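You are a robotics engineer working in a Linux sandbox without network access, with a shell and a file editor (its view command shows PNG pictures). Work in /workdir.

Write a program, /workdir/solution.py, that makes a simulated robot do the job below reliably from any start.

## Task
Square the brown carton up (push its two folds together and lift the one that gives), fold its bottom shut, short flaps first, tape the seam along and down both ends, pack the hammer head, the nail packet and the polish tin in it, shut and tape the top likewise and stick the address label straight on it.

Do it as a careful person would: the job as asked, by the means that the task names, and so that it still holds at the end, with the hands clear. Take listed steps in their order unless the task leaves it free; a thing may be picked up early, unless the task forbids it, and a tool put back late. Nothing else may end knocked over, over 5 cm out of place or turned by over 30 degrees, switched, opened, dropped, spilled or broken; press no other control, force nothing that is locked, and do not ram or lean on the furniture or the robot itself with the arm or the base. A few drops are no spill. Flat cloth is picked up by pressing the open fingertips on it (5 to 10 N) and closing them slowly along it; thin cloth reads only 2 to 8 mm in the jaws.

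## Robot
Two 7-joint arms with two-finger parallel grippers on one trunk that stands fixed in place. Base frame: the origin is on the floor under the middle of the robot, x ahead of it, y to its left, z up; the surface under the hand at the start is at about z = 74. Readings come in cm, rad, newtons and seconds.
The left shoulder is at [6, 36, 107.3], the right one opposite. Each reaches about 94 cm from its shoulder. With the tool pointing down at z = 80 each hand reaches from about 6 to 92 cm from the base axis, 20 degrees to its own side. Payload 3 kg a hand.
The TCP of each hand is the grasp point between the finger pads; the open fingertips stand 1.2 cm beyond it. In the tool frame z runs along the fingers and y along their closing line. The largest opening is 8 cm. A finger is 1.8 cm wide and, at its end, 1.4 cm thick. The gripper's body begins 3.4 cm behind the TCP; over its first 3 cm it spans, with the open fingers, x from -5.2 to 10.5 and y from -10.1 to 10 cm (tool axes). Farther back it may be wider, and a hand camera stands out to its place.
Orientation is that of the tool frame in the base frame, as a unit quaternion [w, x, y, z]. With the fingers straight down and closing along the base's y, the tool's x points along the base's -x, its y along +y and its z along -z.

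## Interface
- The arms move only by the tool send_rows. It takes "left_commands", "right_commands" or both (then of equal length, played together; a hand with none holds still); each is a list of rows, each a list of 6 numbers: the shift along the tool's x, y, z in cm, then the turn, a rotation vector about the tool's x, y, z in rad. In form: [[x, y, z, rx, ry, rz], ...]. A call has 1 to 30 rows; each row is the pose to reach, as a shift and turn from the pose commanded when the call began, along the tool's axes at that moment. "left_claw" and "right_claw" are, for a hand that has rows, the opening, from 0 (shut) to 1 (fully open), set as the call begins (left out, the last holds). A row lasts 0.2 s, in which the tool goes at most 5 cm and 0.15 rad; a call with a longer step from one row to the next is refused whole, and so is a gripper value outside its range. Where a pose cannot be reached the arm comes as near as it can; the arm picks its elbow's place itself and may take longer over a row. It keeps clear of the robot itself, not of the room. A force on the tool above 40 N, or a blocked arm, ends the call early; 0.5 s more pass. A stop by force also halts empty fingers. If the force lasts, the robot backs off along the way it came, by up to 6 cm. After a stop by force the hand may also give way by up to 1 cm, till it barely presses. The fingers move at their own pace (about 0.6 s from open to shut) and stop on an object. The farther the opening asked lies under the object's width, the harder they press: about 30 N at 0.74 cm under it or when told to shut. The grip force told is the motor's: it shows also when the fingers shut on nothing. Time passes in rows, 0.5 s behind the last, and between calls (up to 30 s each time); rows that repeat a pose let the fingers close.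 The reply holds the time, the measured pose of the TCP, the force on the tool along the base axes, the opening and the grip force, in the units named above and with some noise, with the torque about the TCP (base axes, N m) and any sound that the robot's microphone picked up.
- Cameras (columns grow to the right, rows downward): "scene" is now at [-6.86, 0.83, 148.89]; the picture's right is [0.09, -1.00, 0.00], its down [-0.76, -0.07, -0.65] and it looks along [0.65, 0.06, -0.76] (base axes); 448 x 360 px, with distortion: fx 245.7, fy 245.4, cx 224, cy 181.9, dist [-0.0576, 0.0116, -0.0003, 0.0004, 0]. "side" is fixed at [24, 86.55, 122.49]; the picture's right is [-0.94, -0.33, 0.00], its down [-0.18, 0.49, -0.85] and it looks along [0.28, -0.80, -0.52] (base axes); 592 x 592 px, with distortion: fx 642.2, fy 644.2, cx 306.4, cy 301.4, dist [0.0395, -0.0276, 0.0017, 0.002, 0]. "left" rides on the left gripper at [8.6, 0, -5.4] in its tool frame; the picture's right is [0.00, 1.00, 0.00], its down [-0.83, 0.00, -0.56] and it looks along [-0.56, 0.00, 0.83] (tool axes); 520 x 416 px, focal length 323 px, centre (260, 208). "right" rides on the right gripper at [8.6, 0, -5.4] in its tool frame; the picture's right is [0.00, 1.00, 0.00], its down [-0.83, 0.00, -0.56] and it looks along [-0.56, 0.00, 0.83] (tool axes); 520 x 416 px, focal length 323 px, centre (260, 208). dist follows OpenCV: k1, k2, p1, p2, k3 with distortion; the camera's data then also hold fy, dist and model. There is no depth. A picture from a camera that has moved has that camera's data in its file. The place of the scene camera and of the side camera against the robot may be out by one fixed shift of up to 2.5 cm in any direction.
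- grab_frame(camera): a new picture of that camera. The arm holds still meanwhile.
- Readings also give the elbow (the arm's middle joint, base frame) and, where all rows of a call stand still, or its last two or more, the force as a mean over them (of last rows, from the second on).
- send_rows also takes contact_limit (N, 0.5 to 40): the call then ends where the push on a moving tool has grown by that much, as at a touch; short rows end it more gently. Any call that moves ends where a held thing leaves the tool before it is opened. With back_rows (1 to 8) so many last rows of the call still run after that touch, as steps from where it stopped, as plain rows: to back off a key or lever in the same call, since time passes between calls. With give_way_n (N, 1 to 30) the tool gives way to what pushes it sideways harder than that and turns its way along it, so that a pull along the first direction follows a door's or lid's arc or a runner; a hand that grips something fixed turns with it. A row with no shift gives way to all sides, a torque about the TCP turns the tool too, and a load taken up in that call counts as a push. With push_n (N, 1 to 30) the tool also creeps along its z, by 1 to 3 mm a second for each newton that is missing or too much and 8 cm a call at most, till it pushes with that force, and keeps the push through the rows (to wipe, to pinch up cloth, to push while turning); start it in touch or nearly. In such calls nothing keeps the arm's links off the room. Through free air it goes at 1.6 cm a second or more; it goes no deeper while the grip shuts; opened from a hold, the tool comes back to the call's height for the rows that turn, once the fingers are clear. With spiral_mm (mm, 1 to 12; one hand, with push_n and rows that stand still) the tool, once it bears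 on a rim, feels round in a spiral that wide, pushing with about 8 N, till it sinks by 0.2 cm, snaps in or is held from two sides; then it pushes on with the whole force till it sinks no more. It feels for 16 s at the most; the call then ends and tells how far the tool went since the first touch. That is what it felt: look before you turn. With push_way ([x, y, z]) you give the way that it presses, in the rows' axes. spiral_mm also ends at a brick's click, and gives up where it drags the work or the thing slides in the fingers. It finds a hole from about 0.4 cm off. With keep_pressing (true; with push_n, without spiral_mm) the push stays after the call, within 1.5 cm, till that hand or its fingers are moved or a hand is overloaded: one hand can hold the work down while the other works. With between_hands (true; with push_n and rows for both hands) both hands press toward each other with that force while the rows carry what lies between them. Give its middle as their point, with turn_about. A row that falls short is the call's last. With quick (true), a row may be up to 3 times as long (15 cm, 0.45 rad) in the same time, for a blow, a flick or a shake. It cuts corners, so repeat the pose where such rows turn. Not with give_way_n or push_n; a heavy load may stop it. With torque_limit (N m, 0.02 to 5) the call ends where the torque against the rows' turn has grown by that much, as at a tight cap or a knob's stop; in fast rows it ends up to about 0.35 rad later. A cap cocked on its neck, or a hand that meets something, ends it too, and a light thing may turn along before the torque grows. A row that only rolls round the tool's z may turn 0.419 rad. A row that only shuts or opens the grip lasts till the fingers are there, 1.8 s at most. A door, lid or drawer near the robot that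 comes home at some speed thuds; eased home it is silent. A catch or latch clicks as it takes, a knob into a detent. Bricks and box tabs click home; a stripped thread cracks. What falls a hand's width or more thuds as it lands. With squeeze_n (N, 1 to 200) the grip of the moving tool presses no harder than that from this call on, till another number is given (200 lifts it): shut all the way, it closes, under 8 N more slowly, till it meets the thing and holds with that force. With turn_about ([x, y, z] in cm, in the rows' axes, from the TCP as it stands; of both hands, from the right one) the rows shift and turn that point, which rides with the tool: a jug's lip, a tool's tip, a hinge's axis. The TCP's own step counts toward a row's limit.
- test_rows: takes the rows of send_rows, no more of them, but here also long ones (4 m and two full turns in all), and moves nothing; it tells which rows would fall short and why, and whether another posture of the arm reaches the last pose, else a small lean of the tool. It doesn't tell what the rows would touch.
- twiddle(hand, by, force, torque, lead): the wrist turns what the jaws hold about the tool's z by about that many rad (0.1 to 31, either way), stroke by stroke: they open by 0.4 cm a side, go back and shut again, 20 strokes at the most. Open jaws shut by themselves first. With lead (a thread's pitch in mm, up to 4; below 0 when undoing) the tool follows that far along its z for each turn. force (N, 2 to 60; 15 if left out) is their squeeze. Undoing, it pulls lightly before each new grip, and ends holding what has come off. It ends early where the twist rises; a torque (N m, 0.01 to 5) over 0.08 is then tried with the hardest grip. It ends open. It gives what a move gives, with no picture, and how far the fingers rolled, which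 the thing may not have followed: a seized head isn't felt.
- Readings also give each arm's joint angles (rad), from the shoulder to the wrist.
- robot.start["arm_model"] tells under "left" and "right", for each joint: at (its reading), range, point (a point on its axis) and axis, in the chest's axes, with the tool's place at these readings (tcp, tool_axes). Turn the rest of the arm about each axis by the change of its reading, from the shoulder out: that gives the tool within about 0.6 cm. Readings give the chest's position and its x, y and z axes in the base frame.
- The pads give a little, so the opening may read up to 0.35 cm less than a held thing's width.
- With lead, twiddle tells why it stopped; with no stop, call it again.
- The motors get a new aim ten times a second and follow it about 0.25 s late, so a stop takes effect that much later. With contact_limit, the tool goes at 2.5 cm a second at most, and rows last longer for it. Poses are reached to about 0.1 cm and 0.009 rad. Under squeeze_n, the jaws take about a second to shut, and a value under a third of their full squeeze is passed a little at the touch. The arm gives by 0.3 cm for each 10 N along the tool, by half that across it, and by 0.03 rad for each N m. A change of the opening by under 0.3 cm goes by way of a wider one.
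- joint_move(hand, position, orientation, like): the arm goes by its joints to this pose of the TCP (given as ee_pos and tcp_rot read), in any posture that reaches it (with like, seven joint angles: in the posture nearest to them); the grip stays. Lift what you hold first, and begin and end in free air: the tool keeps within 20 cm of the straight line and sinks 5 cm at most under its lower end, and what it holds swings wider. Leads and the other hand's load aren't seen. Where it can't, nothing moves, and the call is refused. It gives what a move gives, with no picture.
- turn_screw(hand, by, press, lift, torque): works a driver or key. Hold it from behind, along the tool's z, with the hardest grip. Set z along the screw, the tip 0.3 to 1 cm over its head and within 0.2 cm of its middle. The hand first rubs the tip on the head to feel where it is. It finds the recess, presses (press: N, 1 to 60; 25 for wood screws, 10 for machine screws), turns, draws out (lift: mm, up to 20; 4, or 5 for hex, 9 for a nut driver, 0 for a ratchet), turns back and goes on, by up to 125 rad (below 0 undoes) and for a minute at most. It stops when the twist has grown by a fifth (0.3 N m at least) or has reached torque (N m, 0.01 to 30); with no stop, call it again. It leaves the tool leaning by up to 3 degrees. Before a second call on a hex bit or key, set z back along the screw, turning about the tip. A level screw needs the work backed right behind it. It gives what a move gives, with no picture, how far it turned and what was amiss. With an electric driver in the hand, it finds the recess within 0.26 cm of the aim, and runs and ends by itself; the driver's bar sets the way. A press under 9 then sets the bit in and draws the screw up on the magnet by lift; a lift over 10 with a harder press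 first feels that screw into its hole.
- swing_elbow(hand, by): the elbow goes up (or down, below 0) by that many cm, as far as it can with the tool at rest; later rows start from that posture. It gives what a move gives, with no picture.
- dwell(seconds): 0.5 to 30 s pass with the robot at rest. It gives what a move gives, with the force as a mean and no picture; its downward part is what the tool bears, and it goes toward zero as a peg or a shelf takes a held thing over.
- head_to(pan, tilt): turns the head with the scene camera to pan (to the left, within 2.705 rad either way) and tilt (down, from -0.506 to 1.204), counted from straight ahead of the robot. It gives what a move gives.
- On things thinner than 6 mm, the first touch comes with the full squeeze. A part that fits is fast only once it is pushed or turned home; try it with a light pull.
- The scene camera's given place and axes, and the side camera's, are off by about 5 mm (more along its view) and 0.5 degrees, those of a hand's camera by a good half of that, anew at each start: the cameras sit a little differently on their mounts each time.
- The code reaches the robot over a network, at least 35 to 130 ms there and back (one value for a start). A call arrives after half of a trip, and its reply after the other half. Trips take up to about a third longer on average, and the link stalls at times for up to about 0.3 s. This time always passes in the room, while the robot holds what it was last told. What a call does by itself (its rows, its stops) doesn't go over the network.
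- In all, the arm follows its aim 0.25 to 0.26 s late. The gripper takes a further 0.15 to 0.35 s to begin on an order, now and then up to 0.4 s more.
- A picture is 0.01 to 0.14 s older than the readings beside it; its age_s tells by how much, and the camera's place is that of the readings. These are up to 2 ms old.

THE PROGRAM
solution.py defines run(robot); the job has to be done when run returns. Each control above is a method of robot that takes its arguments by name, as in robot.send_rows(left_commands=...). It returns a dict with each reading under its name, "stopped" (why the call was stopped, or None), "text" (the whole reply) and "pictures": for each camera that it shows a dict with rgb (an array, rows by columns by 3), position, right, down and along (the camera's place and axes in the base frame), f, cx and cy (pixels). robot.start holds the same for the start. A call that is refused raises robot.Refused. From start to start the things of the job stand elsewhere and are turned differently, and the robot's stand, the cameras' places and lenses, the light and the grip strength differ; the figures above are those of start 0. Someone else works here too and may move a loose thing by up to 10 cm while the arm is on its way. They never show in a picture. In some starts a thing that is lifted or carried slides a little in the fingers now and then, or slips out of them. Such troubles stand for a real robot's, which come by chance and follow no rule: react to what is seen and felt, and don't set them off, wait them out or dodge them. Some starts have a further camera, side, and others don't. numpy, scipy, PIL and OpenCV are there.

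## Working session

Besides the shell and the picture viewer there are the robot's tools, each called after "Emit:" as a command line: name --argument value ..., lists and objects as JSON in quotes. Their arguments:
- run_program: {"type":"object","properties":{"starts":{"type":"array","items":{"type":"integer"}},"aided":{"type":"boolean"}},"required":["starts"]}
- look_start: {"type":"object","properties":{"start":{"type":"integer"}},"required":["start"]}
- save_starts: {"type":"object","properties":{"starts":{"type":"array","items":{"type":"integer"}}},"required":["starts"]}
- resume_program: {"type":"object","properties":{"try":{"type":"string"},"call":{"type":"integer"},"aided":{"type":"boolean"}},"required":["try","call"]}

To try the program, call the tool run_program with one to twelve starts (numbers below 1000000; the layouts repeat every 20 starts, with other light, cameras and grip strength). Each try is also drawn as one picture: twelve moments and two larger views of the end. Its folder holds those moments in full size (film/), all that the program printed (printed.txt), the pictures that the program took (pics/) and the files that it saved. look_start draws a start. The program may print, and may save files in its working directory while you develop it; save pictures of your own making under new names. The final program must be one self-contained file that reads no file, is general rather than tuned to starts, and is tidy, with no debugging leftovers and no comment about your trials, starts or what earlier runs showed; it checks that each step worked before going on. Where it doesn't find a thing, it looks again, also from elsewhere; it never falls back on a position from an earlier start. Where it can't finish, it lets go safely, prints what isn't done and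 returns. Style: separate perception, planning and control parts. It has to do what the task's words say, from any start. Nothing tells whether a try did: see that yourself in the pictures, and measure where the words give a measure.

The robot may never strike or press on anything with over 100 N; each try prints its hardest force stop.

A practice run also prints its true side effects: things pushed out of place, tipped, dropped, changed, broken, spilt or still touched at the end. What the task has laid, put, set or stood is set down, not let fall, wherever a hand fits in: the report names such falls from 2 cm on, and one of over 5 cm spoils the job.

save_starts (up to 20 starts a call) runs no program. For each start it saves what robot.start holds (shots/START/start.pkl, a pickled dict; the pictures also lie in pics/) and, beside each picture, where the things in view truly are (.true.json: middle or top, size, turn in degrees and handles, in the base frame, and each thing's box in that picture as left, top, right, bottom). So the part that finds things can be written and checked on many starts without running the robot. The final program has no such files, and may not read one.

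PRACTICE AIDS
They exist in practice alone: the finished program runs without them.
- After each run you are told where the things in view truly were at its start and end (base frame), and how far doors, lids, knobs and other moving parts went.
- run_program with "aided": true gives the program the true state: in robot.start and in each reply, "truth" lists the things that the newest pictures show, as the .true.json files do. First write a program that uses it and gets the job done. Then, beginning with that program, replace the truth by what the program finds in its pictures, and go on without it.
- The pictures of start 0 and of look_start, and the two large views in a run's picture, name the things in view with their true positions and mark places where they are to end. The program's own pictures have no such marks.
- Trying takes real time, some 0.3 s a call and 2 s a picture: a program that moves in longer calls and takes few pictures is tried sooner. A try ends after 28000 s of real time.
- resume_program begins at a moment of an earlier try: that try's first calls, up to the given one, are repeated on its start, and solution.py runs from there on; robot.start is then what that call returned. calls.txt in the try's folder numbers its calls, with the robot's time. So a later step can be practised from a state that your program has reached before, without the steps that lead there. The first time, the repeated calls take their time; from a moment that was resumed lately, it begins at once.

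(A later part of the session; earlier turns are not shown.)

```bash
cd /workdir && cat src/f_job.py
```

```text
# ======================================================================================================
# The job
# ======================================================================================================

def check(condition, complaint):
    if not condition:
        raise Trouble(complaint)


class Job:
    """The steps of the job, each of which looks first, acts and then checks its result."""

    def __init__(self, robot):
        self.hands = Hands(robot)
        self.first_views = [View.of(hand, picture) for hand, picture in robot.start['pictures'].items() if hand in SIDE]
        self.cameras = self.table = self.site = self.carton = None
        self.places = {}        # the frame of each thing that lies on the table
        self.held = None        # the hand that carries something and the pose in which it took it

    def steps(self):
        return [('find the things', self.survey),
                ('lay the flat carton in a free place', self.lay_out),
                ('square the carton up', self.square_up),
                ('stand the carton on its top', self.stand_up),
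                ('fold the short bottom flaps', self.fold_short_flaps),
                ('turn the seam into reach', self.spin),
                ('shut and tape the bottom', self.shut_and_tape),
                ('turn the carton upright', self.overturn),
                ('spread the long top flaps', self.splay),
                *[(f'pack the {item.name}', lambda item=item: self.pack(item)) for item in ITEMS],
                ('fold the short top flaps', self.fold_short_flaps),
                ('shut and tape the top', self.shut_and_tape),
                ('stick the label on', self.label)]

    # ---- looking

    @property
    def height(self):
        return TABLE_HEIGHT + TRAVEL_HEIGHT

    def view(self, hand):
        return self.cameras.develop(self.hands.view(hand))

    def parts(self, *leaving_out):
        """The parts of all that is on the table, but for some things."""
        parts = [part for thing, place in self.places.items() if thing not in leaving_out for part in place.place(thing.bulk)]
        return parts + (self.carton.bulk if self.carton and FLAT not in leaving_out else [])

    def photograph(self, viewpoints):
        views = []
        for numbers in viewpoints:
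            self.hands.travel(self.height, BASE.moved(TABLE_HEIGHT * EZ), FULL_OPENING, hold=3, **survey_poses(*numbers))
            views += [self.hands.view(hand) for hand in SIDE]
        return views

    def find(self, thing, views, reach=None):
        """Look for a thing in some views, within a reach of its last place or anywhere, and note where it is."""
        allowed = on_table(self.table) & (within(self.places[thing], reach) if reach else True)
        arguments = (views, TABLE_HEIGHT, self.parts(thing), allowed)
        found = (find_feeder(*arguments) if thing is FEEDER else find_flat(*arguments, self.places.get(FLAT)) if thing is FLAT
                 else find_thing(thing, *arguments))
        if found:
            self.places[thing] = found
        return found

    def find_again(self, thing, views):
        """Look for a thing near its last place, and then all over the table."""
        found = self.find(thing, views, 14)
        for viewpoints in (SURVEY, SECOND_SURVEY):
            if not found and not self.pinning:
                views = views + [self.cameras.develop(view) for view in self.photograph(viewpoints)]
                found = self.find(thing, views)
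        check(found, f'the {thing.name} is not to be seen')
        return found

    def look_out(self):
        """Views from two opposite corners of the site."""
        self.hands.travel(self.height, self.site, FULL_OPENING, hold=3, **lookout_poses())
        for hand in SIDE:
            self.hands.unwind(hand)
        return [self.view(hand) for hand in SIDE]

    def look_at_carton(self):
        views = self.look_out()
        found = find_carton(views, self.carton, ())
        if not found:
            views += [self.cameras.develop(view) for view in self.photograph(SURVEY)]
            found = find_carton(views, self.carton, ())
        check(found, 'the carton does not look as it should')
        self.carton = found
        return views

    def survey(self):
        views, wanted = list(self.first_views), (LEAFLET, FEEDER, GUN, FLAT, TIN, PACKET, HAMMER)
        for viewpoints in (SURVEY, SECOND_SURVEY):
            views += self.photograph(viewpoints)
            self.cameras, self.places = Cameras(views, TABLE_HEIGHT), {}
            developed = [self.cameras.develop(view) for view in views]
            self.table = find_table(developed, TABLE_HEIGHT)
            missing = [thing.name for thing in wanted if not self.find(thing, developed)]
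            if not missing:
                break
        check(not missing, 'not found: ' + ', '.join(missing))
        self.site = choose_site(self.parts(FLAT, *ITEMS), self.table, TABLE_HEIGHT)

    # ---- handling loose things

    pinning = False

    def make_way(self, hand, goal):
        """Park the other hand if it stands near the way to a goal."""
        other, = set(SIDE) - {hand}
        if not self.pinning and SIDE[hand] * (goal[0] - self.hands.aim[other][0])[1] < 34:
            self.hands.travel(self.height, **{other: (vec(44, 54 * SIDE[other], self.height + 4), upright())})

    def approach(self, thing, plan, height=13.0):
        """Bring a hand over a thing until it has seen it stay in place. plan() gives the hand, its pose and maybe more."""
        for _ in range(4):
            hand, pose, *more = plan()
            before = self.places[thing]
            self.make_way(hand, pose)
            over = shifted(pose, height * EZ)
            self.hands.travel(self.height, opening=FULL_OPENING, hold=3, **{hand: over})
            now = self.find_again(thing, [self.view(hand)]).nearest_turn(before, min(thing.period, 180) if thing in ITEMS else 360)
            if before.gap(now) < 1.2 and abs(now.yaw - before.yaw) < 10 and np.allclose(self.hands.aim[hand][0], over[0], atol=1):
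                return hand, now.pose(before.local_pose(pose)), *more
        raise Trouble(f'the {thing.name} does not stay in one place')

    def take(self, thing, hand, pose, width, opening):
        self.hands.go(hand, shifted(pose, 4.5 * EZ), opening=opening)
        check(not self.hands.touch(hand, pose, 6, step=0.6), f'the fingers met something beside the {thing.name}')
        self.hands.grip(hand, 0)
        check(abs(self.hands.width(hand) - width) < 0.6, f'the {thing.name} is not in the fingers')
        self.held = hand, pose

    def set_down(self, hand, pose):
        """Lower what a hand holds until it, or the hand, is borne, and let go."""
        self.hands.touch(hand, shifted(pose, -1.5 * EZ), 3)
        self.hands.grip(hand, self.hands.width(hand) + 1.2, 4)
        self.held = None
        self.hands.shift(hand, 14 * EZ)

    def put_back(self):
        hand, pose = self.held
        self.hands.go(hand, shifted(pose, 18 * EZ), shifted(pose, 2.5 * EZ), hold=3)
        self.set_down(hand, pose)

    def drag(self, item, good):
        """Drag an item under the fingertips to a good place."""
        def plan():
            found = plan_drag(item, self.places[item], Obstacles(self.parts(item)), self.table, good)
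            check(found, f'there is no free place for the {item.name}')
            return found

        hand, pose, shift = self.approach(item, plan)
        self.hands.go(hand, shifted(pose, 0.8 * EZ), opening=0)
        self.hands.push(8, **{hand: []})
        self.hands.push(8, step=1.0, hold=2, **{hand: [shifted(self.hands.aim[hand], shift)]})
        self.hands.shift(hand, 3 * EZ, 13 * EZ)
        self.hands.grip(hand, FULL_OPENING)
        self.places[item] = Frame(self.places[item].origin + shift, self.places[item].yaw)
        self.find_again(item, [self.view(hand)])

    def clear_away(self, space):
        """Drag the items out of a space (points)."""
        def room(item, place):
            return Obstacles(place.place(item.parts)).clearance(space)

        for _ in range(6):
            in_the_way = [item for item in ITEMS if item in self.places and room(item, self.places[item]) < 1.0]
            if not in_the_way:
                return
            item = min(in_the_way, key=lambda item: -self.places[item].gap(self.site))
            fixed = Obstacles(self.parts(FLAT, item))
            self.drag(item, lambda place: room(item, place) > 2.2 and plan_grasp(item, place, fixed))
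        raise Trouble('the items stay in the way')

    # ---- squaring up

    def lay_out(self):
        goal = self.site.moved(FLAT_FROM_SITE)
        for attempt in range(4):
            flat = self.places[FLAT]
            end = Frame(goal.origin, flat.yaw - np.clip(flat.yaw, -95, 95))
            way, swept = plan_slide(flat, end, self.parts(FLAT, *ITEMS), self.parts(FLAT, LEAFLET, FEEDER, GUN), self.table)
            self.clear_away(np.vstack([swept, self.site.to_base(working_space())]))
            self.find_again(FLAT, self.look_out())
            if self.places[FLAT].gap(goal) < 1.0 and abs(self.places[FLAT].yaw) < 3:
                return
            if self.places[FLAT].gap(flat) < 1.2:
                self.slide(self.places[FLAT], way)
                self.find_again(FLAT, self.look_out())
                if self.places[FLAT].gap(goal) < 1.0 and abs(self.places[FLAT].yaw) < 3:
                    return
        raise Trouble('the flat carton did not follow the fingers')

    def slide(self, flat, way):
        hands = self.hands
        hands.travel(self.height, flat, 2.5, **sliding_poses(way[-1].yaw - flat.yaw, 2.2))
        hands.push(8, left=[], right=[])
        for first in range(0, len(way), 20):
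            grip, part = {hand: flat.local_pose(hands.aim[hand]) for hand in SIDE}, way[first:first + 20]
            hands.push(8, step=2.0, swing=0.1, hold=2, **together(*[held_at(frame, grip) for frame in part]))
            flat = self.places[FLAT] = part[-1]

    def square_up(self):
        """Push the folds together, lift the right one, and bend the walls past square, since they spring back."""
        hands, flat = self.hands, self.places[FLAT]
        hands.travel(self.height, flat, 4.8, **fold_grip(1.5, 0.8))
        hands.move(flat, step=0.4, **together(fold_grip(1.5), fold_grip(0.5)))
        hands.move(flat, step=0.15, hold=3, **together(fold_grip(-0.3)))
        check(3 < hands.load('left', 'right') < 22, 'the folds are not between the fingers')
        hands.shift('right', 1.2 * EZ, step=0.3)
        hands.move(flat, step=0.15, hold=3, **together(opening_poses(*OPENING[0])))
        hands.move(flat, hold=3, **opening_way(OPENING[:3]))
        check(1.5 < hands.load('left', 'right') < 18, 'the fold did not give')
        del self.places[FLAT]
        self.carton = Carton(flat.moved((0, -3, 0)), (88,))
        hands.move(flat, hold=3, **opening_way(OPENING[2:]))
        hands.wait(25)
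        hands.move(flat, hold=3, **opening_way(EASING))
        hands.move(step=0.6, **{hand: [shifted(hands.aim[hand], flat.axes @ by)] for hand, by in (('left', (0, 5, 3)), ('right', (0, -6, 0)))})
        self.look_at_carton()
        check(72 < self.carton.bends[0] < 105, 'the carton is not square')

    def turn_over(self, grip, start, end, heights, opening):
        """Squeeze the carton between the hands, turn it as grip says at some heights and set it down; start and end lie at its middle."""
        hands, squeeze = self.hands, -0.24
        hands.travel(self.height, start, opening, **grip(0, 3))
        hands.move(start, step=0.8, **together(grip(0, 1)))
        hands.move(start, step=0.3, hold=3, **together(grip(0, squeeze)))
        check(2.5 < hands.load('left', 'right') < 20, 'the carton is not between the hands')
        frames = [start.toward(end, share) for share in np.linspace(0, 1, len(heights))]
        hands.move(step=1.5, swing=0.1, hold=2, **together(*[
            held_at(Frame(vec(*frame.origin[:2], TABLE_HEIGHT + height), frame.yaw), grip(share, squeeze))
            for frame, share, height in zip(frames, np.linspace(0, 1, len(heights)), heights)]))
        hands.move(end.moved(EZ), step=1.5, **together(grip(1, squeeze)))
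        hands.move(end, step=0.4, hold=2, **together(grip(1, squeeze)))
        hands.move(end, step=0.6, **together(grip(1, 1), grip(1, 4)))

    def stand_up(self):
        shares = np.linspace(0, 1, 10)
        self.turn_over(standing_grip, self.carton.frame.moved(FLANK * EZ), self.site.moved(BOTTOM_UP.middle * EZ),
                       FLANK + 1 + 4.3 * shares + 3 * sin(180 * shares), 4.4)
        self.carton = Carton(self.site.moved(turn=-90), (0, 0, 0), BOTTOM_UP)
        self.look_at_carton()

    def overturn(self):
        end = self.site.moved(turn=SEAM_YAW)
        self.turn_over(overturning_grip, self.carton.frame.moved(BOTTOM_UP.middle * EZ), end.moved((UPRIGHT.middle + 0.1) * EZ),
                       17.5 - 2.5 * np.linspace(0, 1, 17) ** 3, 5.6)
        self.carton = Carton(end, (0, 0, 0), UPRIGHT)
        self.look_at_carton()

    # ---- folding

    def sweep(self, poses, *keys, **options):
        """Move through poses(angle, reach) for some (angle, reach) keys."""
        return self.hands.move(self.carton.frame, step=1.0, hold=2, **options, **together(*[poses(*key) for key in keys]))

    def fold_short_flaps(self):
        """Bend the short flaps far past level and hold them, so that they stay level when let go."""
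        def poses(angle, reach):
            return short_flap_poses(self.carton.stance, angle, reach)

        self.hands.travel(self.height, self.carton.frame, FULL_OPENING, **poses(-25, 5.5))
        self.sweep(poses, (0, 5), (30, 4.5), (60, 4), (90, 3.3), (110, 3.2), (128, 3.2))
        for angle in range(136, 169, 8):
            self.sweep(poses, (angle, 3.2))
            if self.hands.load('left', 'right') > 12:
                break
        self.hands.wait(15 if angle > 160 else 90)
        self.sweep(poses, (110, 3), (70, 3), (30, 5))
        self.carton = replace(self.carton, bends=self.carton.bends[:2] + (90,))
        self.look_at_carton()

    def spin(self):
        """Turn the carton on the table by one of its long flaps."""
        hands, start, end = self.hands, self.carton.frame, self.site.moved(turn=SEAM_YAW)
        hands.travel(self.height, start, 4, left=flap_pinch(10))
        check(not hands.touch('left', flap_pinch(5.1), 4, start), 'the fingers met the flap')
        hands.grip('left', 0)
        check(0.1 < hands.width('left') < 1, 'the flap is not in the fingers')
        hands.go('left', *[start.toward(end, share).pose(flap_pinch(5.1)) for share in np.linspace(0, 1, 9)], swing=0.08, hold=2)
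        hands.grip('left', 3.2, 4)
        self.carton = replace(self.carton, frame=end)
        self.look_at_carton()
        check(abs(self.carton.frame.yaw - end.yaw) < 10, 'the carton did not turn with its flap')

    def splay(self):
        """Bend the long flaps outward until they stay level, so that a hand can reach deep into the carton."""
        self.hands.travel(self.height, self.carton.frame, 4, **splaying_poses(10, 9))
        self.sweep(splaying_poses, (10, 6), (-10, 5.5), (-30, 5), *[(angle, 4.2) for angle in range(-50, -156, -15)])
        self.hands.wait(10)
        self.sweep(splaying_poses, *[(angle, 4.5) for angle in range(-140, -49, 15)], (-40, 9))
        self.carton = replace(self.carton, bends=(-92, -92, 0))
        self.look_at_carton()
        check(max(self.carton.bends[:2]) < -70, 'the long flaps did not stay spread')

    def raise_long_flaps(self):
        start = min(self.carton.bends[:2]) - 14
        self.hands.travel(self.height, self.carton.frame, 4, **raising_poses(start, 10))
        self.sweep(raising_poses, (start, 6.2), *[(angle, np.interp(angle, (-75, 10), (6.2, 5))) for angle in np.linspace(start, 10, 7)])
        self.hands.wait(8)
        self.sweep(raising_poses, (-15, 5.5), (-35, 6), (-50, 9))
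        self.carton = replace(self.carton, bends=(-22, -22, 90))
        self.look_at_carton()

    def shut_long_flaps(self):
        """Fold both long flaps, and end with the left hand pressing on both, astride the seam."""
        hands, frame, stance = self.hands, self.carton.frame, self.carton.stance

        def both(angle, reach):
            return long_flap_poses(stance, angle, reach)

        def left(angle, reach):
            return {'left': both(angle, reach)['left']}

        def straddle(angle, reach):
            return {'left': straddling_pose(stance, angle, reach)}

        start = min(*self.carton.bends[:2], 0) - 22
        hands.travel(self.height, frame, 1.0, **both(start, 9))
        self.sweep(both, (start, 5.5))
        jammed = self.sweep(both, (-10, 5.5), (15, 5), (30, 5), (45, 5), (60, 5), (75, 4.6), limits={'contact_limit': 16})
        check(not jammed, 'the long flaps catch on the short ones')
        self.sweep(both, (85, 4.2), (93, 4))
        hands.wait(10)
        self.sweep(left, (60, 5), (30, 5), (0, 6), (-10, 8))
        hands.travel(frame.origin[2] + stance.top + 10, frame, STRADDLE_OPENING, **straddle(-10, 8))
        self.sweep(straddle, (-5, 6), (20, 5.2), (40, 5), (60, 4.5), (75, 4.2), (88, 3.8))
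        hands.push(18, keep=True, left=[])
        self.pinning = True
        check(abs(frame.to_local(hands.pose('left')[0])[2] - straddle(90, 3.8)['left'][0][2]) < 0.7, 'the long flaps do not lie flat')
        hands.shift('right', (1, -1, 3), (3, -8, 8), frame=frame)
        self.carton = replace(self.carton, bends=(90, 90, 90))

    # ---- taping

    def roller(self):
        """Where the right hand means the gun's roller to be, in the carton's frame."""
        position, axes = self.carton.frame.local_pose(self.hands.aim['right'])
        return position + axes @ ROLLER_IN_HAND

    def roll(self, *keys, force=None, way=None, **options):
        """Take the roller through (x, z, tilt) keys, pressing along a way if a force is given."""
        poses, frame = [roller_pose(*key) for key in keys], self.carton.frame
        if force:
            return self.hands.push(force, unit(way), frame, **{'step': 0.5, 'hold': 3, **options}, right=poses)
        return self.hands.go('right', *poses, frame=frame, **{'step': 0.4, 'swing': 0.05, 'hold': 4, **options})

    def tape_far_end(self):
        """Press the roller on the far wall, roll it up and take it over the edge."""
        hands, frame, top, low = self.hands, self.carton.frame, self.carton.stance.top, leg_end(self.carton.stance)
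        wanted, give = 5.2, 0.15

        def pressure():
            return (frame.axes.T @ hands.force('right'))[0]

        x = END + ROLLER_RADIUS
        self.roll((x + 3, top + 3, FAR_TILT, -12), (x + 3, top + 1, FAR_TILT), (x + 1.5, low, FAR_TILT), step=4, swing=0.12)
        x -= wanted * give
        for z, tilt in ((low, FAR_TILT), (low + 2, FAR_TILT), (top - 0.6, FAR_TILT), (top - 0.6, -5)):
            for _ in range(4):
                self.roll((x, z, tilt))
                if abs(pressure() - wanted) < 0.9:
                    break
                x += np.clip((pressure() - wanted) * give, -0.6, 0.6)
            check(2.5 < pressure() < 9, 'the roller does not bear on the far wall')
        self.roll((x, top + 0.6, -5), (x - 0.3, top + 1.3, -5), (END - 0.4, top + 1.6, -5))
        for _ in range(3):
            if pressure() > 2.5:
                self.roll((END - 0.4, self.roller()[2] + 0.4, -5))

    def tape_seam(self):
        hands, frame, stance = self.hands, self.carton.frame, self.carton.stance
        for x in (END - 0.4, 7.5, 5):
            self.roll((x, self.roller()[2], -5), force=8, way=-EZ)
        hands.shift('left', (-1, 0, 3), (-3, 8, 5), frame=frame, step=2)
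        hands.go('left', shifted(steadying_pose(stance, 4), (-3, 4, 0)), steadying_pose(stance, 2), steadying_pose(stance, 0.4), frame=frame, step=2)
        hands.push(15, keep=True, left=[])
        for x, tilt in ((-3, -20), (0.4 - END, -35)):
            self.roll((x, self.roller()[2], tilt), force=8, way=-EZ)

    def tape_near_end(self):
        """Roll round the near edge and down the wall, and tip the gun up until its blade cuts the tape."""
        edge, low = self.roller()[2] - 1.0, leg_end(self.carton.stance)
        self.roll(*[(-END - sin(angle), edge + cos(angle), np.interp(angle, (0, 90), (-38, NEAR_TILT))) for angle in range(0, 91, 15)],
                  force=6, way=EX - EZ, step=0.15)
        for z in (self.carton.stance.top - 0.8, low + 1.5, low):
            self.roll((self.roller()[0], z, NEAR_TILT), force=5, way=EX, step=0.3)
        wall = self.roller()[0] + ROLLER_RADIUS
        for tilt in (-55, -45, -41, -38, -35, -32):
            self.hands.go('right', cutting_pose(wall, low, tilt), frame=self.carton.frame, step=0.5, swing=0.05, hold=2)
            if self.hands.heard('snap'):
                break
        check(self.hands.heard('snap'), 'the tape was not cut')
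        top = self.carton.stance.top
        self.roll((wall - 4.5, low, tilt), (wall - 4.5, top + 3, -35), (-6, top + 3, -35, -14), step=3, swing=0.12, hold=1)

    def shut_and_tape(self):
        if min(self.carton.bends[:2]) < -50:
            self.raise_long_flaps()
        self.shut_long_flaps()
        hand, pose = self.approach(GUN, lambda: ('right', self.places[GUN].pose(GUN_GRASP)), 17)
        self.take(GUN, hand, pose, GUN_HANDLE, 4.8)
        self.hands.shift(hand, 2 * EZ, (10 + self.carton.stance.top) * EZ)
        self.tape_far_end()
        self.tape_seam()
        self.tape_near_end()
        self.put_back()
        self.hands.shift('left', (0, 2, 4), frame=self.carton.frame)
        self.pinning = False
        seam, legs = measure_tape(self.look_at_carton(), self.carton)
        self.note('tape', seam, legs)
        check(seam > 0.9 and min(legs) > 3, 'the tape does not run along the seam and down both ends')

    def note(self, *what):
        pass

    # ---- packing

    def pack(self, item):
        hands, frame = self.hands, self.carton.frame

        def grasp(place):
            return plan_grasp(item, place, Obstacles(self.parts(item)))

        def plan():
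            found = grasp(self.places[item])
            check(found, f'no hand gets at the {item.name}')
            return found

        if not grasp(self.places[item]):
            self.drag(item, grasp)
        hand, pose = self.approach(item, plan)
        self.take(item, hand, pose, item.size[1], grasp_opening(item))
        x, y, yaw = PACKING[item]
        aside = frame.to_local(pose[0])[1]
        height = CARRY_HEIGHT if abs(aside) > 15 else CARRY_HEIGHT + 7
        hands.travel(TABLE_HEIGHT + height, frame, **{hand: (vec(x, np.sign(aside) * 16, height), upright(yaw))})
        hands.go(hand, *[(vec(x, y, z), upright(yaw)) for z in (height, UPRIGHT.top - 1)], frame=frame, step=3, hold=3)
        check(abs(hands.width(hand) - item.size[1]) < 0.6, f'the {item.name} slipped out')
        self.set_down(hand, frame.pose((vec(x, y, UPRIGHT.top - 3), upright(yaw))))
        del self.places[item]
        hands.shift(hand, 6 * EZ, opening=FULL_OPENING, hold=3)
        self.view(hand)
        self.look_at_carton()

    # ---- labelling

    def label(self):
        hands = self.hands
        hand, _ = self.approach(FEEDER, lambda: ('left', self.places[FEEDER].pose((vec(-4, 0, FEEDER_TOP), upright()))), 11)
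        feeder, frame = self.places[FEEDER], self.carton.frame
        around, held = label_scoop()
        hands.travel(TABLE_HEIGHT + 20, feeder, 2.2, left=shifted(around, (-3.5, 0, 0)))
        hands.go('left', around, frame=feeder, step=0.8, hold=2)
        hands.go('left', around, held, frame=feeder, step=0.35, hold=4, opening=0)
        hands.shift('left', (0.3, 0, 2), (1.5, 0, 5), (2, 0, 10), frame=feeder, step=0.5, hold=2)
        self.view('left')
        hands.travel(TABLE_HEIGHT + 22, frame, left=label_laying_pose(5.9, 8))
        hands.go('left', *[label_laying_pose(*key) for key in ((6.3, 5.8), (7.2, 4.5), (7.8, 3.5))], frame=frame, step=0.4, hold=2)
        self.view('left')
        self.view('right')
        hands.travel(self.height, frame, 0, right=shifted(label_pinning_pose(5), (0, -2, 0)))
        hands.go('right', label_pinning_pose(0.8), frame=frame, step=1.5)
        hands.push(6, keep=True, right=[])
        hands.grip('left', 1.6, 4)
        hands.shift('left', (-1, 0.5, 0), (-2.5, 1.5, 0), (-4, 4, 1), frame=frame, step=0.4)
        hands.shift('right', 4 * EZ, step=1.5)
        hands.travel(self.height, self.site, FULL_OPENING, left=lookout_poses()['left'])
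        for x in (3.3, 1.1, -1.1, -3.3):
            hands.travel(frame.origin[2] + UPRIGHT.top + 5, frame, 1.6, right=tip_at(LABEL_PLACE + vec(x, 0, 0.6), upright()))
            hands.push(6, right=[])
        views = self.look_at_carton()
        frame = self.carton.frame
        label = find_thing(LABEL, views, frame.origin[2] + UPRIGHT.top, (), within(frame, 11))
        check(label, 'the label is not on the carton')
        self.note('label', frame.to_local(label.origin), wrap(label.yaw - frame.yaw, 180))
        check(abs(wrap(label.yaw - frame.yaw, 180)) < 5, 'the label is not straight')

    # ---- giving up a step

    def let_go(self):
        """Put back what a hand still carries and draw both hands out of the work."""
        hands = self.hands
        if self.held and hands.width(self.held[0]) > 1:
            hands.shift(self.held[0], 12 * EZ, step=2)
            self.put_back()
        self.held, self.pinning = None, False
        hands.move(step=1.0, **{hand: [shifted(hands.aim[hand], -4 * hands.aim[hand][1][:, 2])] for hand in SIDE})


def run(robot):
    job = Job(robot)
    steps = job.steps()
    for done, (name, step) in enumerate(steps):
        for _ in range(3):
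            try:
                step()
                break
            except (Trouble, robot.Refused) as trouble:
                print(f'Trying to {name}: {trouble}.')
                job.let_go()
        else:
            print('Not done: ' + '; '.join(name for name, _ in steps[done:]) + '.')
            return
```

```bash
cd /workdir && cat src/dev.py build.py tmp/armb.py tmp/post.py tmp/dry.py tmp/t8.py tmp/lib.py tmp/pk.py
```

```text
# ---------------- dev harness (not part of the final file) ----------------
import pickle, base64, time, traceback, zlib
np.set_printoptions(precision=1, suppress=True, linewidth=200)
RANGE = np.array([[-2.9, -1.76, -2.9, 0.07, -2.9, -0.6, -3.6], [2.9, 1.76, 2.9, 3.07, 2.9, 3.1, 2.1]])
THINGS = {t.name: t for t in (HAMMER, PACKET, TIN, GUN, FEEDER, LABEL, LEAFLET, FLAT)}
def fs(f): return 'None' if f is None else '(%.1f,%.1f,%.1f)' % (*f.origin[:2], f.yaw)
class Tap:
    def __init__(s, robot, calls=0):
        s.r = robot; s.start = dict(robot.start); s.start.setdefault('pictures', {}); s.Refused = robot.Refused; s.calls = calls; s.stage = '-'; s.f = open('log.txt', 'w')
        s.truth = {}; s.shots = []; s.now = {}; s.job = None
    def log(s, *a): print(*a, file=s.f, flush=True)
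    def __getattr__(s, name):
        fn = getattr(s.r, name)
        def call(**k):
            s.calls += 1
            try: rep = fn(**k)
            except Exception as e: s.log(s.calls, s.stage, name, 'REFUSED', e); raise
            if name == 'grab_frame':
                T = rep.get('truth') or []; T = T['things'] if isinstance(T, dict) else T
                s.now = {t['name']: t for t in T}; s.truth.update(s.now)
                s.shots.append(dict(call=s.calls, stage=s.stage, truth=s.now, state=pack_state(s.job))); pickle.dump(s.shots, open('shots.pkl', 'wb'))
                s.log(s.calls, s.stage, 'picture', k['camera']); return rep
            if 'left_ee_pos' not in rep: return rep
            notes = [l[:150] for l in rep['text'].split('\n') if not l.startswith(('time_s', 'left_', 'right_', 'chest', 'head pan', 'stops so far')) and 'joints allow' not in l]
            o = ''; K = s.job.carton.frame if s.job.carton else Frame(vec(0, 0, 74))
            for h in SIDE:
                if name == 'send_rows' and h + '_commands' not in k and np.linalg.norm(rep[h + '_ft_force']) < 2.5: continue
                q = np.array(rep[h + '_joint angles']); m = np.minimum(q - RANGE[0], RANGE[1] - q)
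                o += ' %s%s F%s T%.2f w%.2f%s' % (h[0].upper(), K.to_local(rep[h + '_ee_pos']), K.axes.T @ rep[h + '_ft_force'], np.linalg.norm(rep[h + '_ft_torque']), rep[h + '_grip_width'], ' LIM%s' % q if m.min() < 0.12 else '')
            s.log(s.calls, s.stage, name[:4], ''.join(x[0] for x in ('push_n', 'contact_limit') if x in k), o.replace('[ ', '[').replace('  ', ' '), rep['stopped'] or '', notes or '')
            return rep
        return call
    def angles(s):
        return ' '.join(sorted('%s=%.0f' % (''.join(w[0] for w in n.split()[2:]), t['now']) for n, t in s.truth.items() if 'now' in t))
    def true_carton(s):
        T = s.now
        for p, q in (('brown carton', 'brown carton back wall'), ('brown carton left wall', 'brown carton right wall')):
            if p in T and q in T:
                a, b = vec(*T[p]['centre']), vec(*T[q]['centre']); return '(%.1f,%.1f,%.1f)' % (*((a + b) / 2)[:2], wrap(bearing(a - b) + (90 if p == 'brown carton' else 0) + 45, 180) - 45)
def pack_state(j):
    f = lambda F: F and (F.origin.tolist(), float(F.yaw))
    if j.cameras is None: return None
    return dict(mounts={h: m.tolist() for h, m in j.cameras.mounts.items()}, colour={h: m.tolist() for h, m in j.cameras.table_colour.items()}, table=None if j.table is None else j.table.tolist(), site=f(j.site),
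                places={t.name: f(F) for t, F in j.places.items()}, carton=j.carton and (f(j.carton.frame), [float(b) for b in j.carton.bends], j.carton.stance and j.carton.stance.middle))
def unpack_state(j, S):
    f = lambda F: F and Frame(vec(*F[0]), F[1])
    j.cameras = Cameras.__new__(Cameras); j.cameras.mounts = {h: vec(*m) for h, m in S['mounts'].items()}; j.cameras.table_colour = {h: np.float32(m) for h, m in S['colour'].items()}
    j.table = S['table'] and np.float32(S['table']); j.site = f(S['site']); j.places = {THINGS[n]: f(F) for n, F in S['places'].items()}
    c = S['carton']; j.carton = c and Carton(f(c[0]), tuple(c[1]), {None: None, BOTTOM_UP.middle: BOTTOM_UP, UPRIGHT.middle: UPRIGHT}[c[2]])
class DevHands(Hands):
    def _paths(s, ways, *a):
        paths = super()._paths(ways, *a); n = len(next(iter(paths.values()))); worst = 99; room = 99
        fixed = Obstacles([p for t, F in s.job.places.items() if t in (LEAFLET, FEEDER) for p in F.place(t.bulk)])
        for k in sorted(set(range(0, n, 3)) | {n - 1}):
            P = {h: paths[h][k] if h in paths else s.aim[h] for h in SIDE}
            if np.linalg.norm(P['left'][0] - P['right'][0]) < 40:
                worst = min(worst, Obstacles([P['left'][0] + b @ P['left'][1].T for b in hand_boxes(s.width('left'))]).clearance(hand_points(P['right'], s.width('right'))))
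            for h in paths: room = min(room, fixed.clearance(hand_points(P[h], s.width(h))))
        if worst < 3 or room < 1.5: s.robot.log('      near: hands %.1f fixed %.1f' % (worst, room))
        return paths
class DevJob(Job):
    def note(s, *a): s.tap.log('   NOTE', *a); print(*a)
    def find(s, thing, views, reach=None):
        r = super().find(thing, views, reach); T = [t for n, t in s.tap.truth.items() if n.endswith(thing.name)]
        s.tap.log('   found', thing.name, fs(r), [(t['centre'][:2], t['yaw'], t.get('tilt')) for t in T] if thing is not FLAT else ''); return r
    def look_at_carton(s):
        try: return super().look_at_carton()
        finally: s.tap.log('   carton', fs(s.carton.frame), np.round(s.carton.bends), 'true', s.tap.true_carton(), s.tap.angles())
def run(robot):
    tap = Tap(robot, RESUME['call'] if RESUME else 0); job = tap.job = DevJob(tap); job.tap = tap; states = {}; job.hands = DevHands(tap); job.hands.job = job
    if RESUME: unpack_state(job, RESUME['state'])
    steps = job.steps()
    for k, (name, step) in enumerate(steps):
        if k < (RESUME['step'] if RESUME else 0) or k > LAST: continue
        tap.stage = 's%d' % k; tap.log('==', k, name, 'site', fs(job.site)); states[k] = dict(step=k, call=tap.calls, state=pack_state(job)); pickle.dump(states, open('states.pkl', 'wb'))
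        for attempt in range(TRIES):
            try:
                step(); break
            except (Trouble, robot.Refused) as trouble:
                print('call %d, %s: %s' % (tap.calls, name, str(trouble)[:200])); tap.log('   TROUBLE', trouble, [f.name for f in traceback.extract_tb(trouble.__traceback__)][1:])
                if attempt == TRIES - 1: return
                job.let_go()
    states[k + 1] = dict(step=k + 1, call=tap.calls, state=pack_state(job)); pickle.dump(states, open('states.pkl', 'wb')); print('done', tap.calls)
"""python build.py final | dev [tries=N] [last=K] [from=RUN:STEP]"""
import sys, glob, pickle
src = ''.join(open(f).read() for f in sorted(glob.glob('/workdir/src/[a-f]_*.py')))
if sys.argv[1] == 'dev':
    o = dict(a.split('=') for a in sys.argv[2:]); R = None
    if 'from' in o:
        run, step = o['from'].split(':'); R = pickle.load(open(glob.glob('/workdir/runs/%s*' % run)[0] + '/states.pkl', 'rb'))[int(step)]
        print('resume', glob.glob('/workdir/runs/%s*' % run)[0].split('/')[-1], 'call', R['call'])
    src += open('/workdir/src/dev.py').read() + '\nTRIES, LAST, RESUME = %s, %s, %r\n' % (o.get('tries', 1), o.get('last', 99), R)
open('/workdir/solution.py', 'w').write(src); compile(src, 'solution.py', 'exec')
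def between(first, second, step, swing):
    """Poses from one pose to another, no farther apart than a step (cm) and a swing (rad)."""
    turn = rotation_between(first[1], second[1])
    count = int(max(np.linalg.norm(second[0] - first[0]) / step, np.linalg.norm(turn) / swing)) + 1
    return [(first[0] + (second[0] - first[0]) * t, first[1] @ Rotation.from_rotvec(turn * t).as_matrix()) for t in np.linspace(0, 1, count + 1)[1:]]


class Arm:
    """Foretells an arm's joints, which follow the tool with the least turning, for many cases at once."""

    EASY = vec(0.0, -0.3, 0.0, 2.3, 0.0, 1.05, -0.7)
    LEVER = 30.0            # cm that a radian of the tool's turn counts for

    def __init__(self, model, chest):
        self.rest, self.range = vec(*model['at']), np.array(model['range'])
        self.points, self.axes = np.array(model['point']) + chest, unit(model['axis'])
        self.tool = vec(*model['tcp']) + chest, np.array(model['tool_axes']).T

    def _chain(self, joints):
        """The TCP, the tool's axes and the Jacobian."""
        turn, shift, points, axes = np.tile(np.eye(3), (len(joints), 1, 1)), 0, [], []
        for point, axis, angles in zip(self.points, self.axes, (joints - self.rest).T):
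            points.append(turn @ point + shift)
            axes.append(turn @ axis)
            turn = turn @ Rotation.from_rotvec(angles[:, None] * axis).as_matrix()
            shift = points[-1] - turn @ point
        position, axes = turn @ self.tool[0] + shift, np.stack(axes, axis=2)
        levers = np.cross(axes, position[:, :, None] - np.stack(points, axis=2), axis=1)
        return position, turn @ self.tool[1], np.concatenate([levers, self.LEVER * axes], axis=1)

    def _toward(self, joints, positions, axes, steps):
        for _ in range(steps):
            position, turn, jacobian = self._chain(joints)
            error = np.hstack([positions - position, self.LEVER * Rotation.from_matrix(axes @ turn.transpose(0, 2, 1)).as_rotvec()])
            miss = np.linalg.norm(error, axis=1)
            pull = np.linalg.solve(jacobian @ jacobian.transpose(0, 2, 1) + 4 * np.eye(6), error[:, :, None])
            joints = joints + (jacobian.transpose(0, 2, 1) @ pull)[:, :, 0] * 6 / np.maximum(miss, 6)[:, None]
        return joints, miss

    def ease(self, frames, way, full=False):
        """For each frame, the least room (rad) that the joints keep on a way given in it; below 0 the way is out of reach."""
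        origins, turns = np.array([frame.origin for frame in frames]), np.array([frame.axes for frame in frames])
        heading = np.radians(bearing((origins + turns @ way[0][0] - self.points[0]).T))
        joints = np.tile(self.EASY, (len(frames), 1))
        joints[:, 0], joints[:, 6] = -heading, heading - np.radians(tilt_and_yaw(way[0][1])[1] + np.array([frame.yaw for frame in frames]))
        poses = [way[0]] + [pose for pair in zip(way, way[1:]) for pose in between(*pair, 4.0, 0.15)]
        room = np.full((len(frames), 8), np.inf)
        for k, (position, axes) in enumerate(poses):
            joints, miss = self._toward(joints, origins + turns @ position, turns @ axes, 3 if k else 24)
            if not k:
                joints[:, 6] = self.EASY[6] + wrap(joints[:, 6] - self.EASY[6], 2 * np.pi)
            room = np.minimum(room, np.column_stack([np.minimum(joints - self.range[:, 0], self.range[:, 1] - joints), 1 - 3 * miss]))
        return room if full else room.min(axis=1)
exec(open('/workdir/tmp/lib.py').read())
from arm import M,RG,CH,ik
AX={h:unit(np.array(M[h]['axis'])) for h in SIDE}; PT={h:np.array(M[h]['point']) for h in SIDE}
def fkj(h,q):
    m=M[h]; R=np.eye(3); t=np.zeros(3); pts=[]; ax=[]
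    Rs=Rotation.from_rotvec(AX[h]*(q-m['at'])[:,None]).as_matrix()
    for i in range(7):
        p=PT[h][i]; pts.append(R@p+t+CH); ax.append(R@AX[h][i]); t=t+R@(p-Rs[i]@p); R=R@Rs[i]
    P=R@np.array(m['tcp'])+t+CH; pts=np.array(pts); ax=np.array(ax)
    return P,R@np.array(m['tool_axes']).T,np.vstack([np.cross(ax,P-pts).T,30*ax.T]),pts
def step(h,q,pose,n=4):
    for _ in range(n):
        P,R,J,pts=fkj(h,q); e=np.r_[pose[0]-P,30*Rotation.from_matrix(pose[1]@R.T).as_rotvec()]
        q=q+J.T@np.linalg.solve(J@J.T+1.0*np.eye(6),e)
    return q
def dense(way,st=2.0,sw=0.08):
    out=[way[0]]
    for a,b in zip(way,way[1:]):
        r=rotation_between(a[1],b[1]); n=int(max(np.linalg.norm(b[0]-a[0])/st,np.linalg.norm(r)/sw))+1
        out+=[(a[0]+(b[0]-a[0])*t,a[1]@Rotation.from_rotvec(r*t).as_matrix()) for t in np.linspace(0,1,n+1)[1:]]
    return out
def track(h,q,way):
    Q=[]
    for pose in dense(way): q=step(h,q,pose,2); Q.append(q)
    return np.array(Q)
def margin(Q): return np.minimum(Q-RG[:,0],RG[:,1]-Q)
def swivel(h,q,d):
    P,R,J,pts=fkj(h,q)
    for _ in range(int(abs(d)/0.05)):
        J=fkj(h,q)[2]; n=np.linalg.svd(J)[2][-1]
        p0=fkj(h,q)[3]; e=fkj(h,q+1e-3*n)[3][3]-p0[3]; ax=unit(p0[5]-p0[1])
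        s=np.sign(np.cross(ax,p0[3]-p0[1])@e); q=step(h,q+0.05*np.sign(d)*s*n,(P,R),2)
    return q
"""kinematic dry run of the Job with ideal perception: joint margins and clearances per step"""
exec(open('/workdir/tmp/post.py').read())
LAY=pickle.load(open('/workdir/tmp/layouts.pkl','rb')); S0=pickle.load(open('/workdir/shots/0/start.pkl','rb'))
TH={t.name:t for t in (HAMMER,PACKET,TIN,GUN,FEEDER,LEAFLET,FLAT)}
def check(c,complaint): pass
def segdist(a,b,c,d):
    t=np.linspace(0,1,7)[:,None]; A=a+(b-a)*t; B=c+(d-c)*t; return np.linalg.norm(A[:,None]-B[None],axis=2).min()
class Bot: start=S0; Refused=ValueError
class DryHands(Hands):
    def __init__(s,robot):
        super().__init__(robot); s.q={h:vec(*S0[h+'_joint angles']) for h in SIDE}; s.w={h:8. for h in SIDE}; s.rec={}; s.tag=''; s.rows=0; s.clear=True; s.trace=[]
    def note(s,key,v,extra=''):
        r=s.rec.setdefault(s.tag,{})
        if v<r.get(key,(99,))[0]: r[key]=(v,extra,s.where())
    def where(s):
        f=sys._getframe()
        while f and not isinstance(f.f_locals.get('self'),Job): f=f.f_back
        if f.f_code.co_name in ('sweep','roll'): f=f.f_back
        return '%s:%d'%(f.f_code.co_name,f.f_lineno-f.f_code.co_firstlineno)
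    def pose(s,h): return s.aim[h] if hasattr(s,'aim') else super().pose(h)
    def force(s,h): return s.job.carton.frame.axes@vec(5.2,0,0) if s.job.held and s.job.carton and s.job.roller()[2]<s.job.carton.stance.top else np.zeros(3)
    def width(s,h): return s.w[h]
    def heard(s,x): return 'cut' if abs(s.aim['right'][1][2,0])>cos(42) else ''
    def wait(s,t): s.rows+=t*5
    def view(s,h): return None
    def unwind(s,h):
        s.q[h]=ik(h,*s.aim[h],s.EASY_JOINTS)[0] if s.job.always or np.abs(s.q[h][[2,4]]).max()>1.2 else s.q[h]
    def move(s,frame=BASE,step=4.5,swing=0.14,hold=1,opening=None,limits=None,**ways):
        W={h:[frame.pose(p) for p in w] for h,w in ways.items()}
        s.rows+=len(next(iter(s._paths(W,step,swing,hold).values())))+3
        paths=s._paths(W,3.0,0.12,1)
        for h in ways:
            if opening is not None: s.w[h]=opening
        fixed=Obstacles([p for t,F in s.job.places.items() if t in (LEAFLET,FEEDER) or t is GUN and not s.job.gunning for p in F.place(t.bulk)])
        for k in range(len(next(iter(paths.values())))):
            for h in paths:
                s.aim[h]=paths[h][k]; q=globals()['step'](h,s.q[h],s.aim[h],2); m=margin(q); s.note(h[0].upper(),m.min(),'j%d%s'%(m.argmin()+1,'+' if q[m.argmin()]>RG[m.argmin()].mean() else '-'))
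                if m.min()<-0.4: q=ik(h,*s.aim[h],s.EASY_JOINTS)[0]
                s.q[h]=q; s.trace.append((s.tag,h,q))
            if s.clear and k%2==0:
                B={h:[s.aim[h][0]+b@s.aim[h][1].T for b in hand_boxes(s.w[h])] for h in SIDE}
                if np.linalg.norm(s.aim['left'][0]-s.aim['right'][0])<38: s.note('hands',Obstacles(B['left']).clearance(hand_points(s.aim['right'],s.w['right'])))
                for h in paths: s.note('fixed',fixed.clearance(hand_points(s.aim[h],s.w[h])),h[0])
                if s.job.held and s.job.gunning: s.note('gun',fixed.clearance(s.aim['right'][0]+(cloud(GUN.bulk)-GUN_GRIP)@upright()@s.aim['right'][1].T))
                L={h:fkj(h,s.q[h])[3] for h in SIDE}; ch={h:[L[h][1],L[h][3],L[h][5],L[h][6],s.aim[h][0]-8*s.aim[h][1][:,2]] for h in SIDE}
                s.note('arms',min(segdist(a,b,c,d) for a,b in zip(ch['left'],ch['left'][1:]) for c,d in zip(ch['right'],ch['right'][1:]))-12)
                for h in paths: s.note('links',min(fixed.clearance(np.linspace(ch[h][1],ch[h][2],5)),fixed.clearance(np.array(ch[h][2:4])),ch[h][2][2]-74,ch[h][3][2]-74)-6,h[0])
        return False
class DryJob(Job):
    always=True; gunning=False
    def view(s,h): return None
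    def survey(self):
        self.photograph(SURVEY); P=LAY[self.k]; d=P['d']
        self.places={TH[n]:Frame(vec(*P[n][0],74),P[n][1]) for n in TH}; self.table=np.float32(box((33+d[0],100+d[0]),(-50+d[1],62+d[1]),(0,))[[0,1,3,2],None,:2])
        self.choose()
    def find_again(s,t,v): return s.places[t]
    def look_at_carton(self): self.look_out()
    def take(s,t,*a): s.gunning=t is GUN; super().take(t,*a)
    def look_out(s): r=super().look_out(); s.gunning=False; return r
    def choose(s): s.site=choose_site(s.parts(FLAT,*ITEMS),s.table,74.)
def measure_tape(*a): return 1,(4,4)
def find_thing(*a): return Frame(np.zeros(3))
def dry(k,J=DryJob,clear=True,first=0,last=99):
    j=J(Bot); j.k=k; j.hands=DryHands(Bot); j.hands.job=j; j.hands.clear=clear
    for i,(n,st) in enumerate(j.steps()):
        if i>last or 0<i<first: continue
        j.hands.tag='s%d'%i
        try: st()
        except Exception as e: print('  EXC',n,repr(e)); break
    return j
LIMITS=dict(L=0.12,R=0.12,hands=1.0,fixed=1.0,gun=1.0,arms=0.5,links=0.5)
def report(j):
    print(j.k,LAY[j.k]['d'].round(),'site',fs(j.site),'t=%ds'%(j.hands.rows/5))
    for t,r in j.hands.rec.items():
        o=['%s %.2f %s %s'%(k,*v) for k,v in r.items() if v[0]<LIMITS[k]]
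        if o: print('   ',t,' | '.join(o))
if __name__=='__main__':
    for k in map(int,sys.argv[1:]): report(dry(k))
exec(open('/workdir/tmp/lib.py').read()); exec(open('/workdir/tmp/armb.py').read())
from arm import M,CH
A={h:Arm(M[h],CH) for h in SIDE}
LAY=pickle.load(open('/workdir/tmp/layouts.pkl','rb')); TH={t.name:t for t in (HAMMER,PACKET,TIN,GUN,FEEDER,LEAFLET,FLAT)}
def grips(grip,f0,f1,n=7,gap=0): return together(*[held_at(f0.toward(f1,s),grip(s,gap)) for s in np.linspace(0,1,n)])
def tape(st,ft=10,nt=-72):
    top,low=st.top,leg_end(st); x=END+1.0
    return {'right':[roller_pose(*k) for k in [(x+2,top+3,ft,-12),(x+2,top+1,ft),(x+1.5,low,ft),(x,top-.6,ft),(x,top-.6,-5),(END,top+1,-5),(5,top+1,-5),(-3,top+1,-20),(-END,top+1,-35),(-x,top,nt),(-x,low,nt),(-x,low,-38),(-x-2,low,-38),(-x-2,top+3,-35),(-6,top+3,-35,-14)]]}
def short(st,way,cam):
    def poses(angle,reach):
        out={}
        for hand,side in SIDE.items():
            outward=way*side*EX; axes=tool_axes(-outward*sin(15)-EZ*cos(15),cam[hand]*EY); s=-np.sign(axes[:,1]@outward)
            out[hand]=on_flap(outward*LENGTH/2+EZ*st.short_hinge,outward,angle,reach,axes,[(0,s*y,TIP_REACH) for y in (4,5.4)])
        return out
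    return together(*[poses(*k) for k in ((-25,5.5),(90,3),(140,3))])
def straddle(st,ln=25,x=-6,sl=45,sx=0):
    f=lambda a,r: on_flap(long_hinge(st,1,x),EY,a,r,lean(EX,ln,False),[(TIP_HALF,3.2,TIP_REACH)])
    S=lambda h: tip_at((sx,5.3,st.top+h),lean(-EY,sl,False),TIP_HALF)
    return {'left':[long_flap_poses(st,-35,9)['left'],long_flap_poses(st,93,4)['left'],long_flap_poses(st,-10,8)['left'],f(-10,8),f(90,3.8),shifted(f(90,3.8),(-3,8,5)),shifted(S(4),(-3,4,0)),S(0)]}
XS=range(32,69,4); YS=range(-8,25,4)
def full(hand,way,yaw):
    K=Frame(vec(50,8,74),yaw); start=Frame(K.origin).pose(lookout_poses()[hand])
    return [K.local_pose(p) for p in [start]+travel_way(hand,start,K.pose(way[0]),105)]+way[1:]
def rooms(runs,F):
    return np.hstack([A[h].ease(F,full(h,way,F[0].yaw),True) for run in runs for h,way in run.items()]),[h for run in runs for h in run]
def show(runs,yaws):
    print('    '+' | '.join(('yaw %d'%w).ljust(3*len(XS)-1) for w in yaws)); T=[]
    for w in yaws:
        R,hs=rooms(runs,[Frame(vec(x,y,74),w) for y in YS for x in XS])
        T.append(np.array(['..' if r.min()>0.2 else (hs[r.argmin()//8][0].upper() if r.min()<0.05 else hs[r.argmin()//8][0])+'1234567x'[r.argmin()%8] for r in R]).reshape(len(YS),-1))
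    for i,y in list(enumerate(YS))[::-1]:
        if -4<=y<=20: print('%3d '%y+' | '.join(' '.join(t[i]) for t in T))
if __name__=='__main__':
    print(list(XS)); Y=(-10,0,10,20)
    print('tape'); show([tape(BOTTOM_UP),tape(UPRIGHT)],Y)
    for a in ((25,-6,45),(12,-7,35)): print('straddle',a); show([straddle(st,*a) for st in (BOTTOM_UP,UPRIGHT)],Y)
    print('overturn'); show([grips(overturning_grip,BASE.moved((0,0,17)),BASE.moved((0,0,13)),13)],Y)
    print('splay+raise'); show([together(splaying_poses(10,9),splaying_poses(-90,4),splaying_poses(-155,4.2)),together(raising_poses(-105,10),raising_poses(-60,6),raising_poses(10,5))],Y)
    print('short top, left far'); show([short(UPRIGHT,1,dict(left=1,right=-1))],Y)
    print('squaring'); show([together(fold_grip(1.5),*[opening_poses(*k) for k in OPENING])],(-20,-10,0,10))
    print('standing, short'); show([grips(standing_grip,BASE.moved((0,0,7)),BASE.moved((0,0,12))),together(*[held_at(BASE.moved(turn=-90),short_flap_poses(BOTTOM_UP,*k)) for k in ((-25,5.5),(90,3),(165,3))])],(-20,-10,0,10))
import sys,time,pickle,glob,os; sys.path.insert(0,'/workdir/tmp')
from pk import *
from truth import truth
exec(''.join(open(f).read() for f in sorted(glob.glob('/workdir/src/[a-f]_*.py'))))
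np.set_printoptions(precision=2,suppress=True,linewidth=200)
def prep(P,n=8):
    V=[View.of(p['cam'],p) for p in P]; C=Cameras(V[:n],74.0); return [C.develop(v) for v in V]
def draw(v,parts,im=None,col=(0,255,0)):
    im=v.rgb.copy() if im is None else im
    c,_=cv2.findContours(silhouette(v,parts),cv2.RETR_LIST,cv2.CHAIN_APPROX_NONE); cv2.drawContours(im,c,-1,col,1); return im
def fs(f): return 'None' if f is None else '(%.1f,%.1f,%.1f)'%(*f.origin[:2],f.yaw)
import pickle,glob,cv2,numpy as np,sys,json,os
def load(f):
    d=json.load(open(f[:-4]+'.json')); d={k:np.array(v) if isinstance(v,list) else v for k,v in d.items()}; d['rgb']=cv2.imread(f)[...,::-1].copy(); d['name']=f; d['cam']=f[:-4].split('_')[-1]; return d
def pics(run):
    """hand-camera pictures of a run in order; with stage/truth when the harness saved them"""
    r=glob.glob('/workdir/runs/%s*'%run)[0]
    P=[load(f) for f in sorted(glob.glob(r+'/pics/*.png'),key=lambda f:(int(f.split('/')[-1].split('_')[0]),f)) if 'left' in f or 'right' in f]
    if os.path.exists(r+'/shots.pkl'):
        M=pickle.load(open(r+'/shots.pkl','rb'))
        for p,m in zip(P[::-1],M[::-1]): p.update(m)
    return P
def mont(ims,cols,sc=1,names=None,out='/workdir/tmp/m.png'):
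    h=max(i.shape[0] for i in ims); w=max(i.shape[1] for i in ims); T=[]
    for k,i in enumerate(ims):
        t=np.zeros((h,w,3),np.uint8); t[:i.shape[0],:i.shape[1]]=i[...,::-1] if i.ndim==3 else i[...,None]
        t=cv2.resize(t,None,fx=sc,fy=sc,interpolation=cv2.INTER_CUBIC if sc>1 else cv2.INTER_AREA)
        if names: cv2.putText(t,names[k],(3,14),0,0.45,(0,255,255),1)
        T.append(t)
    while len(T)%cols: T.append(T[0]*0)
    cv2.imwrite(out,np.vstack([np.hstack(T[i:i+cols]) for i in range(0,len(T),cols)]))
def show(P,cols,sc): mont([p['rgb'] for p in P],cols,sc,['%s %s %s'%(p['name'].split('/')[-3][:3],p.get('call',p['name'].split('/')[-1][:-4]),p.get('stage','')) for p in P])
```

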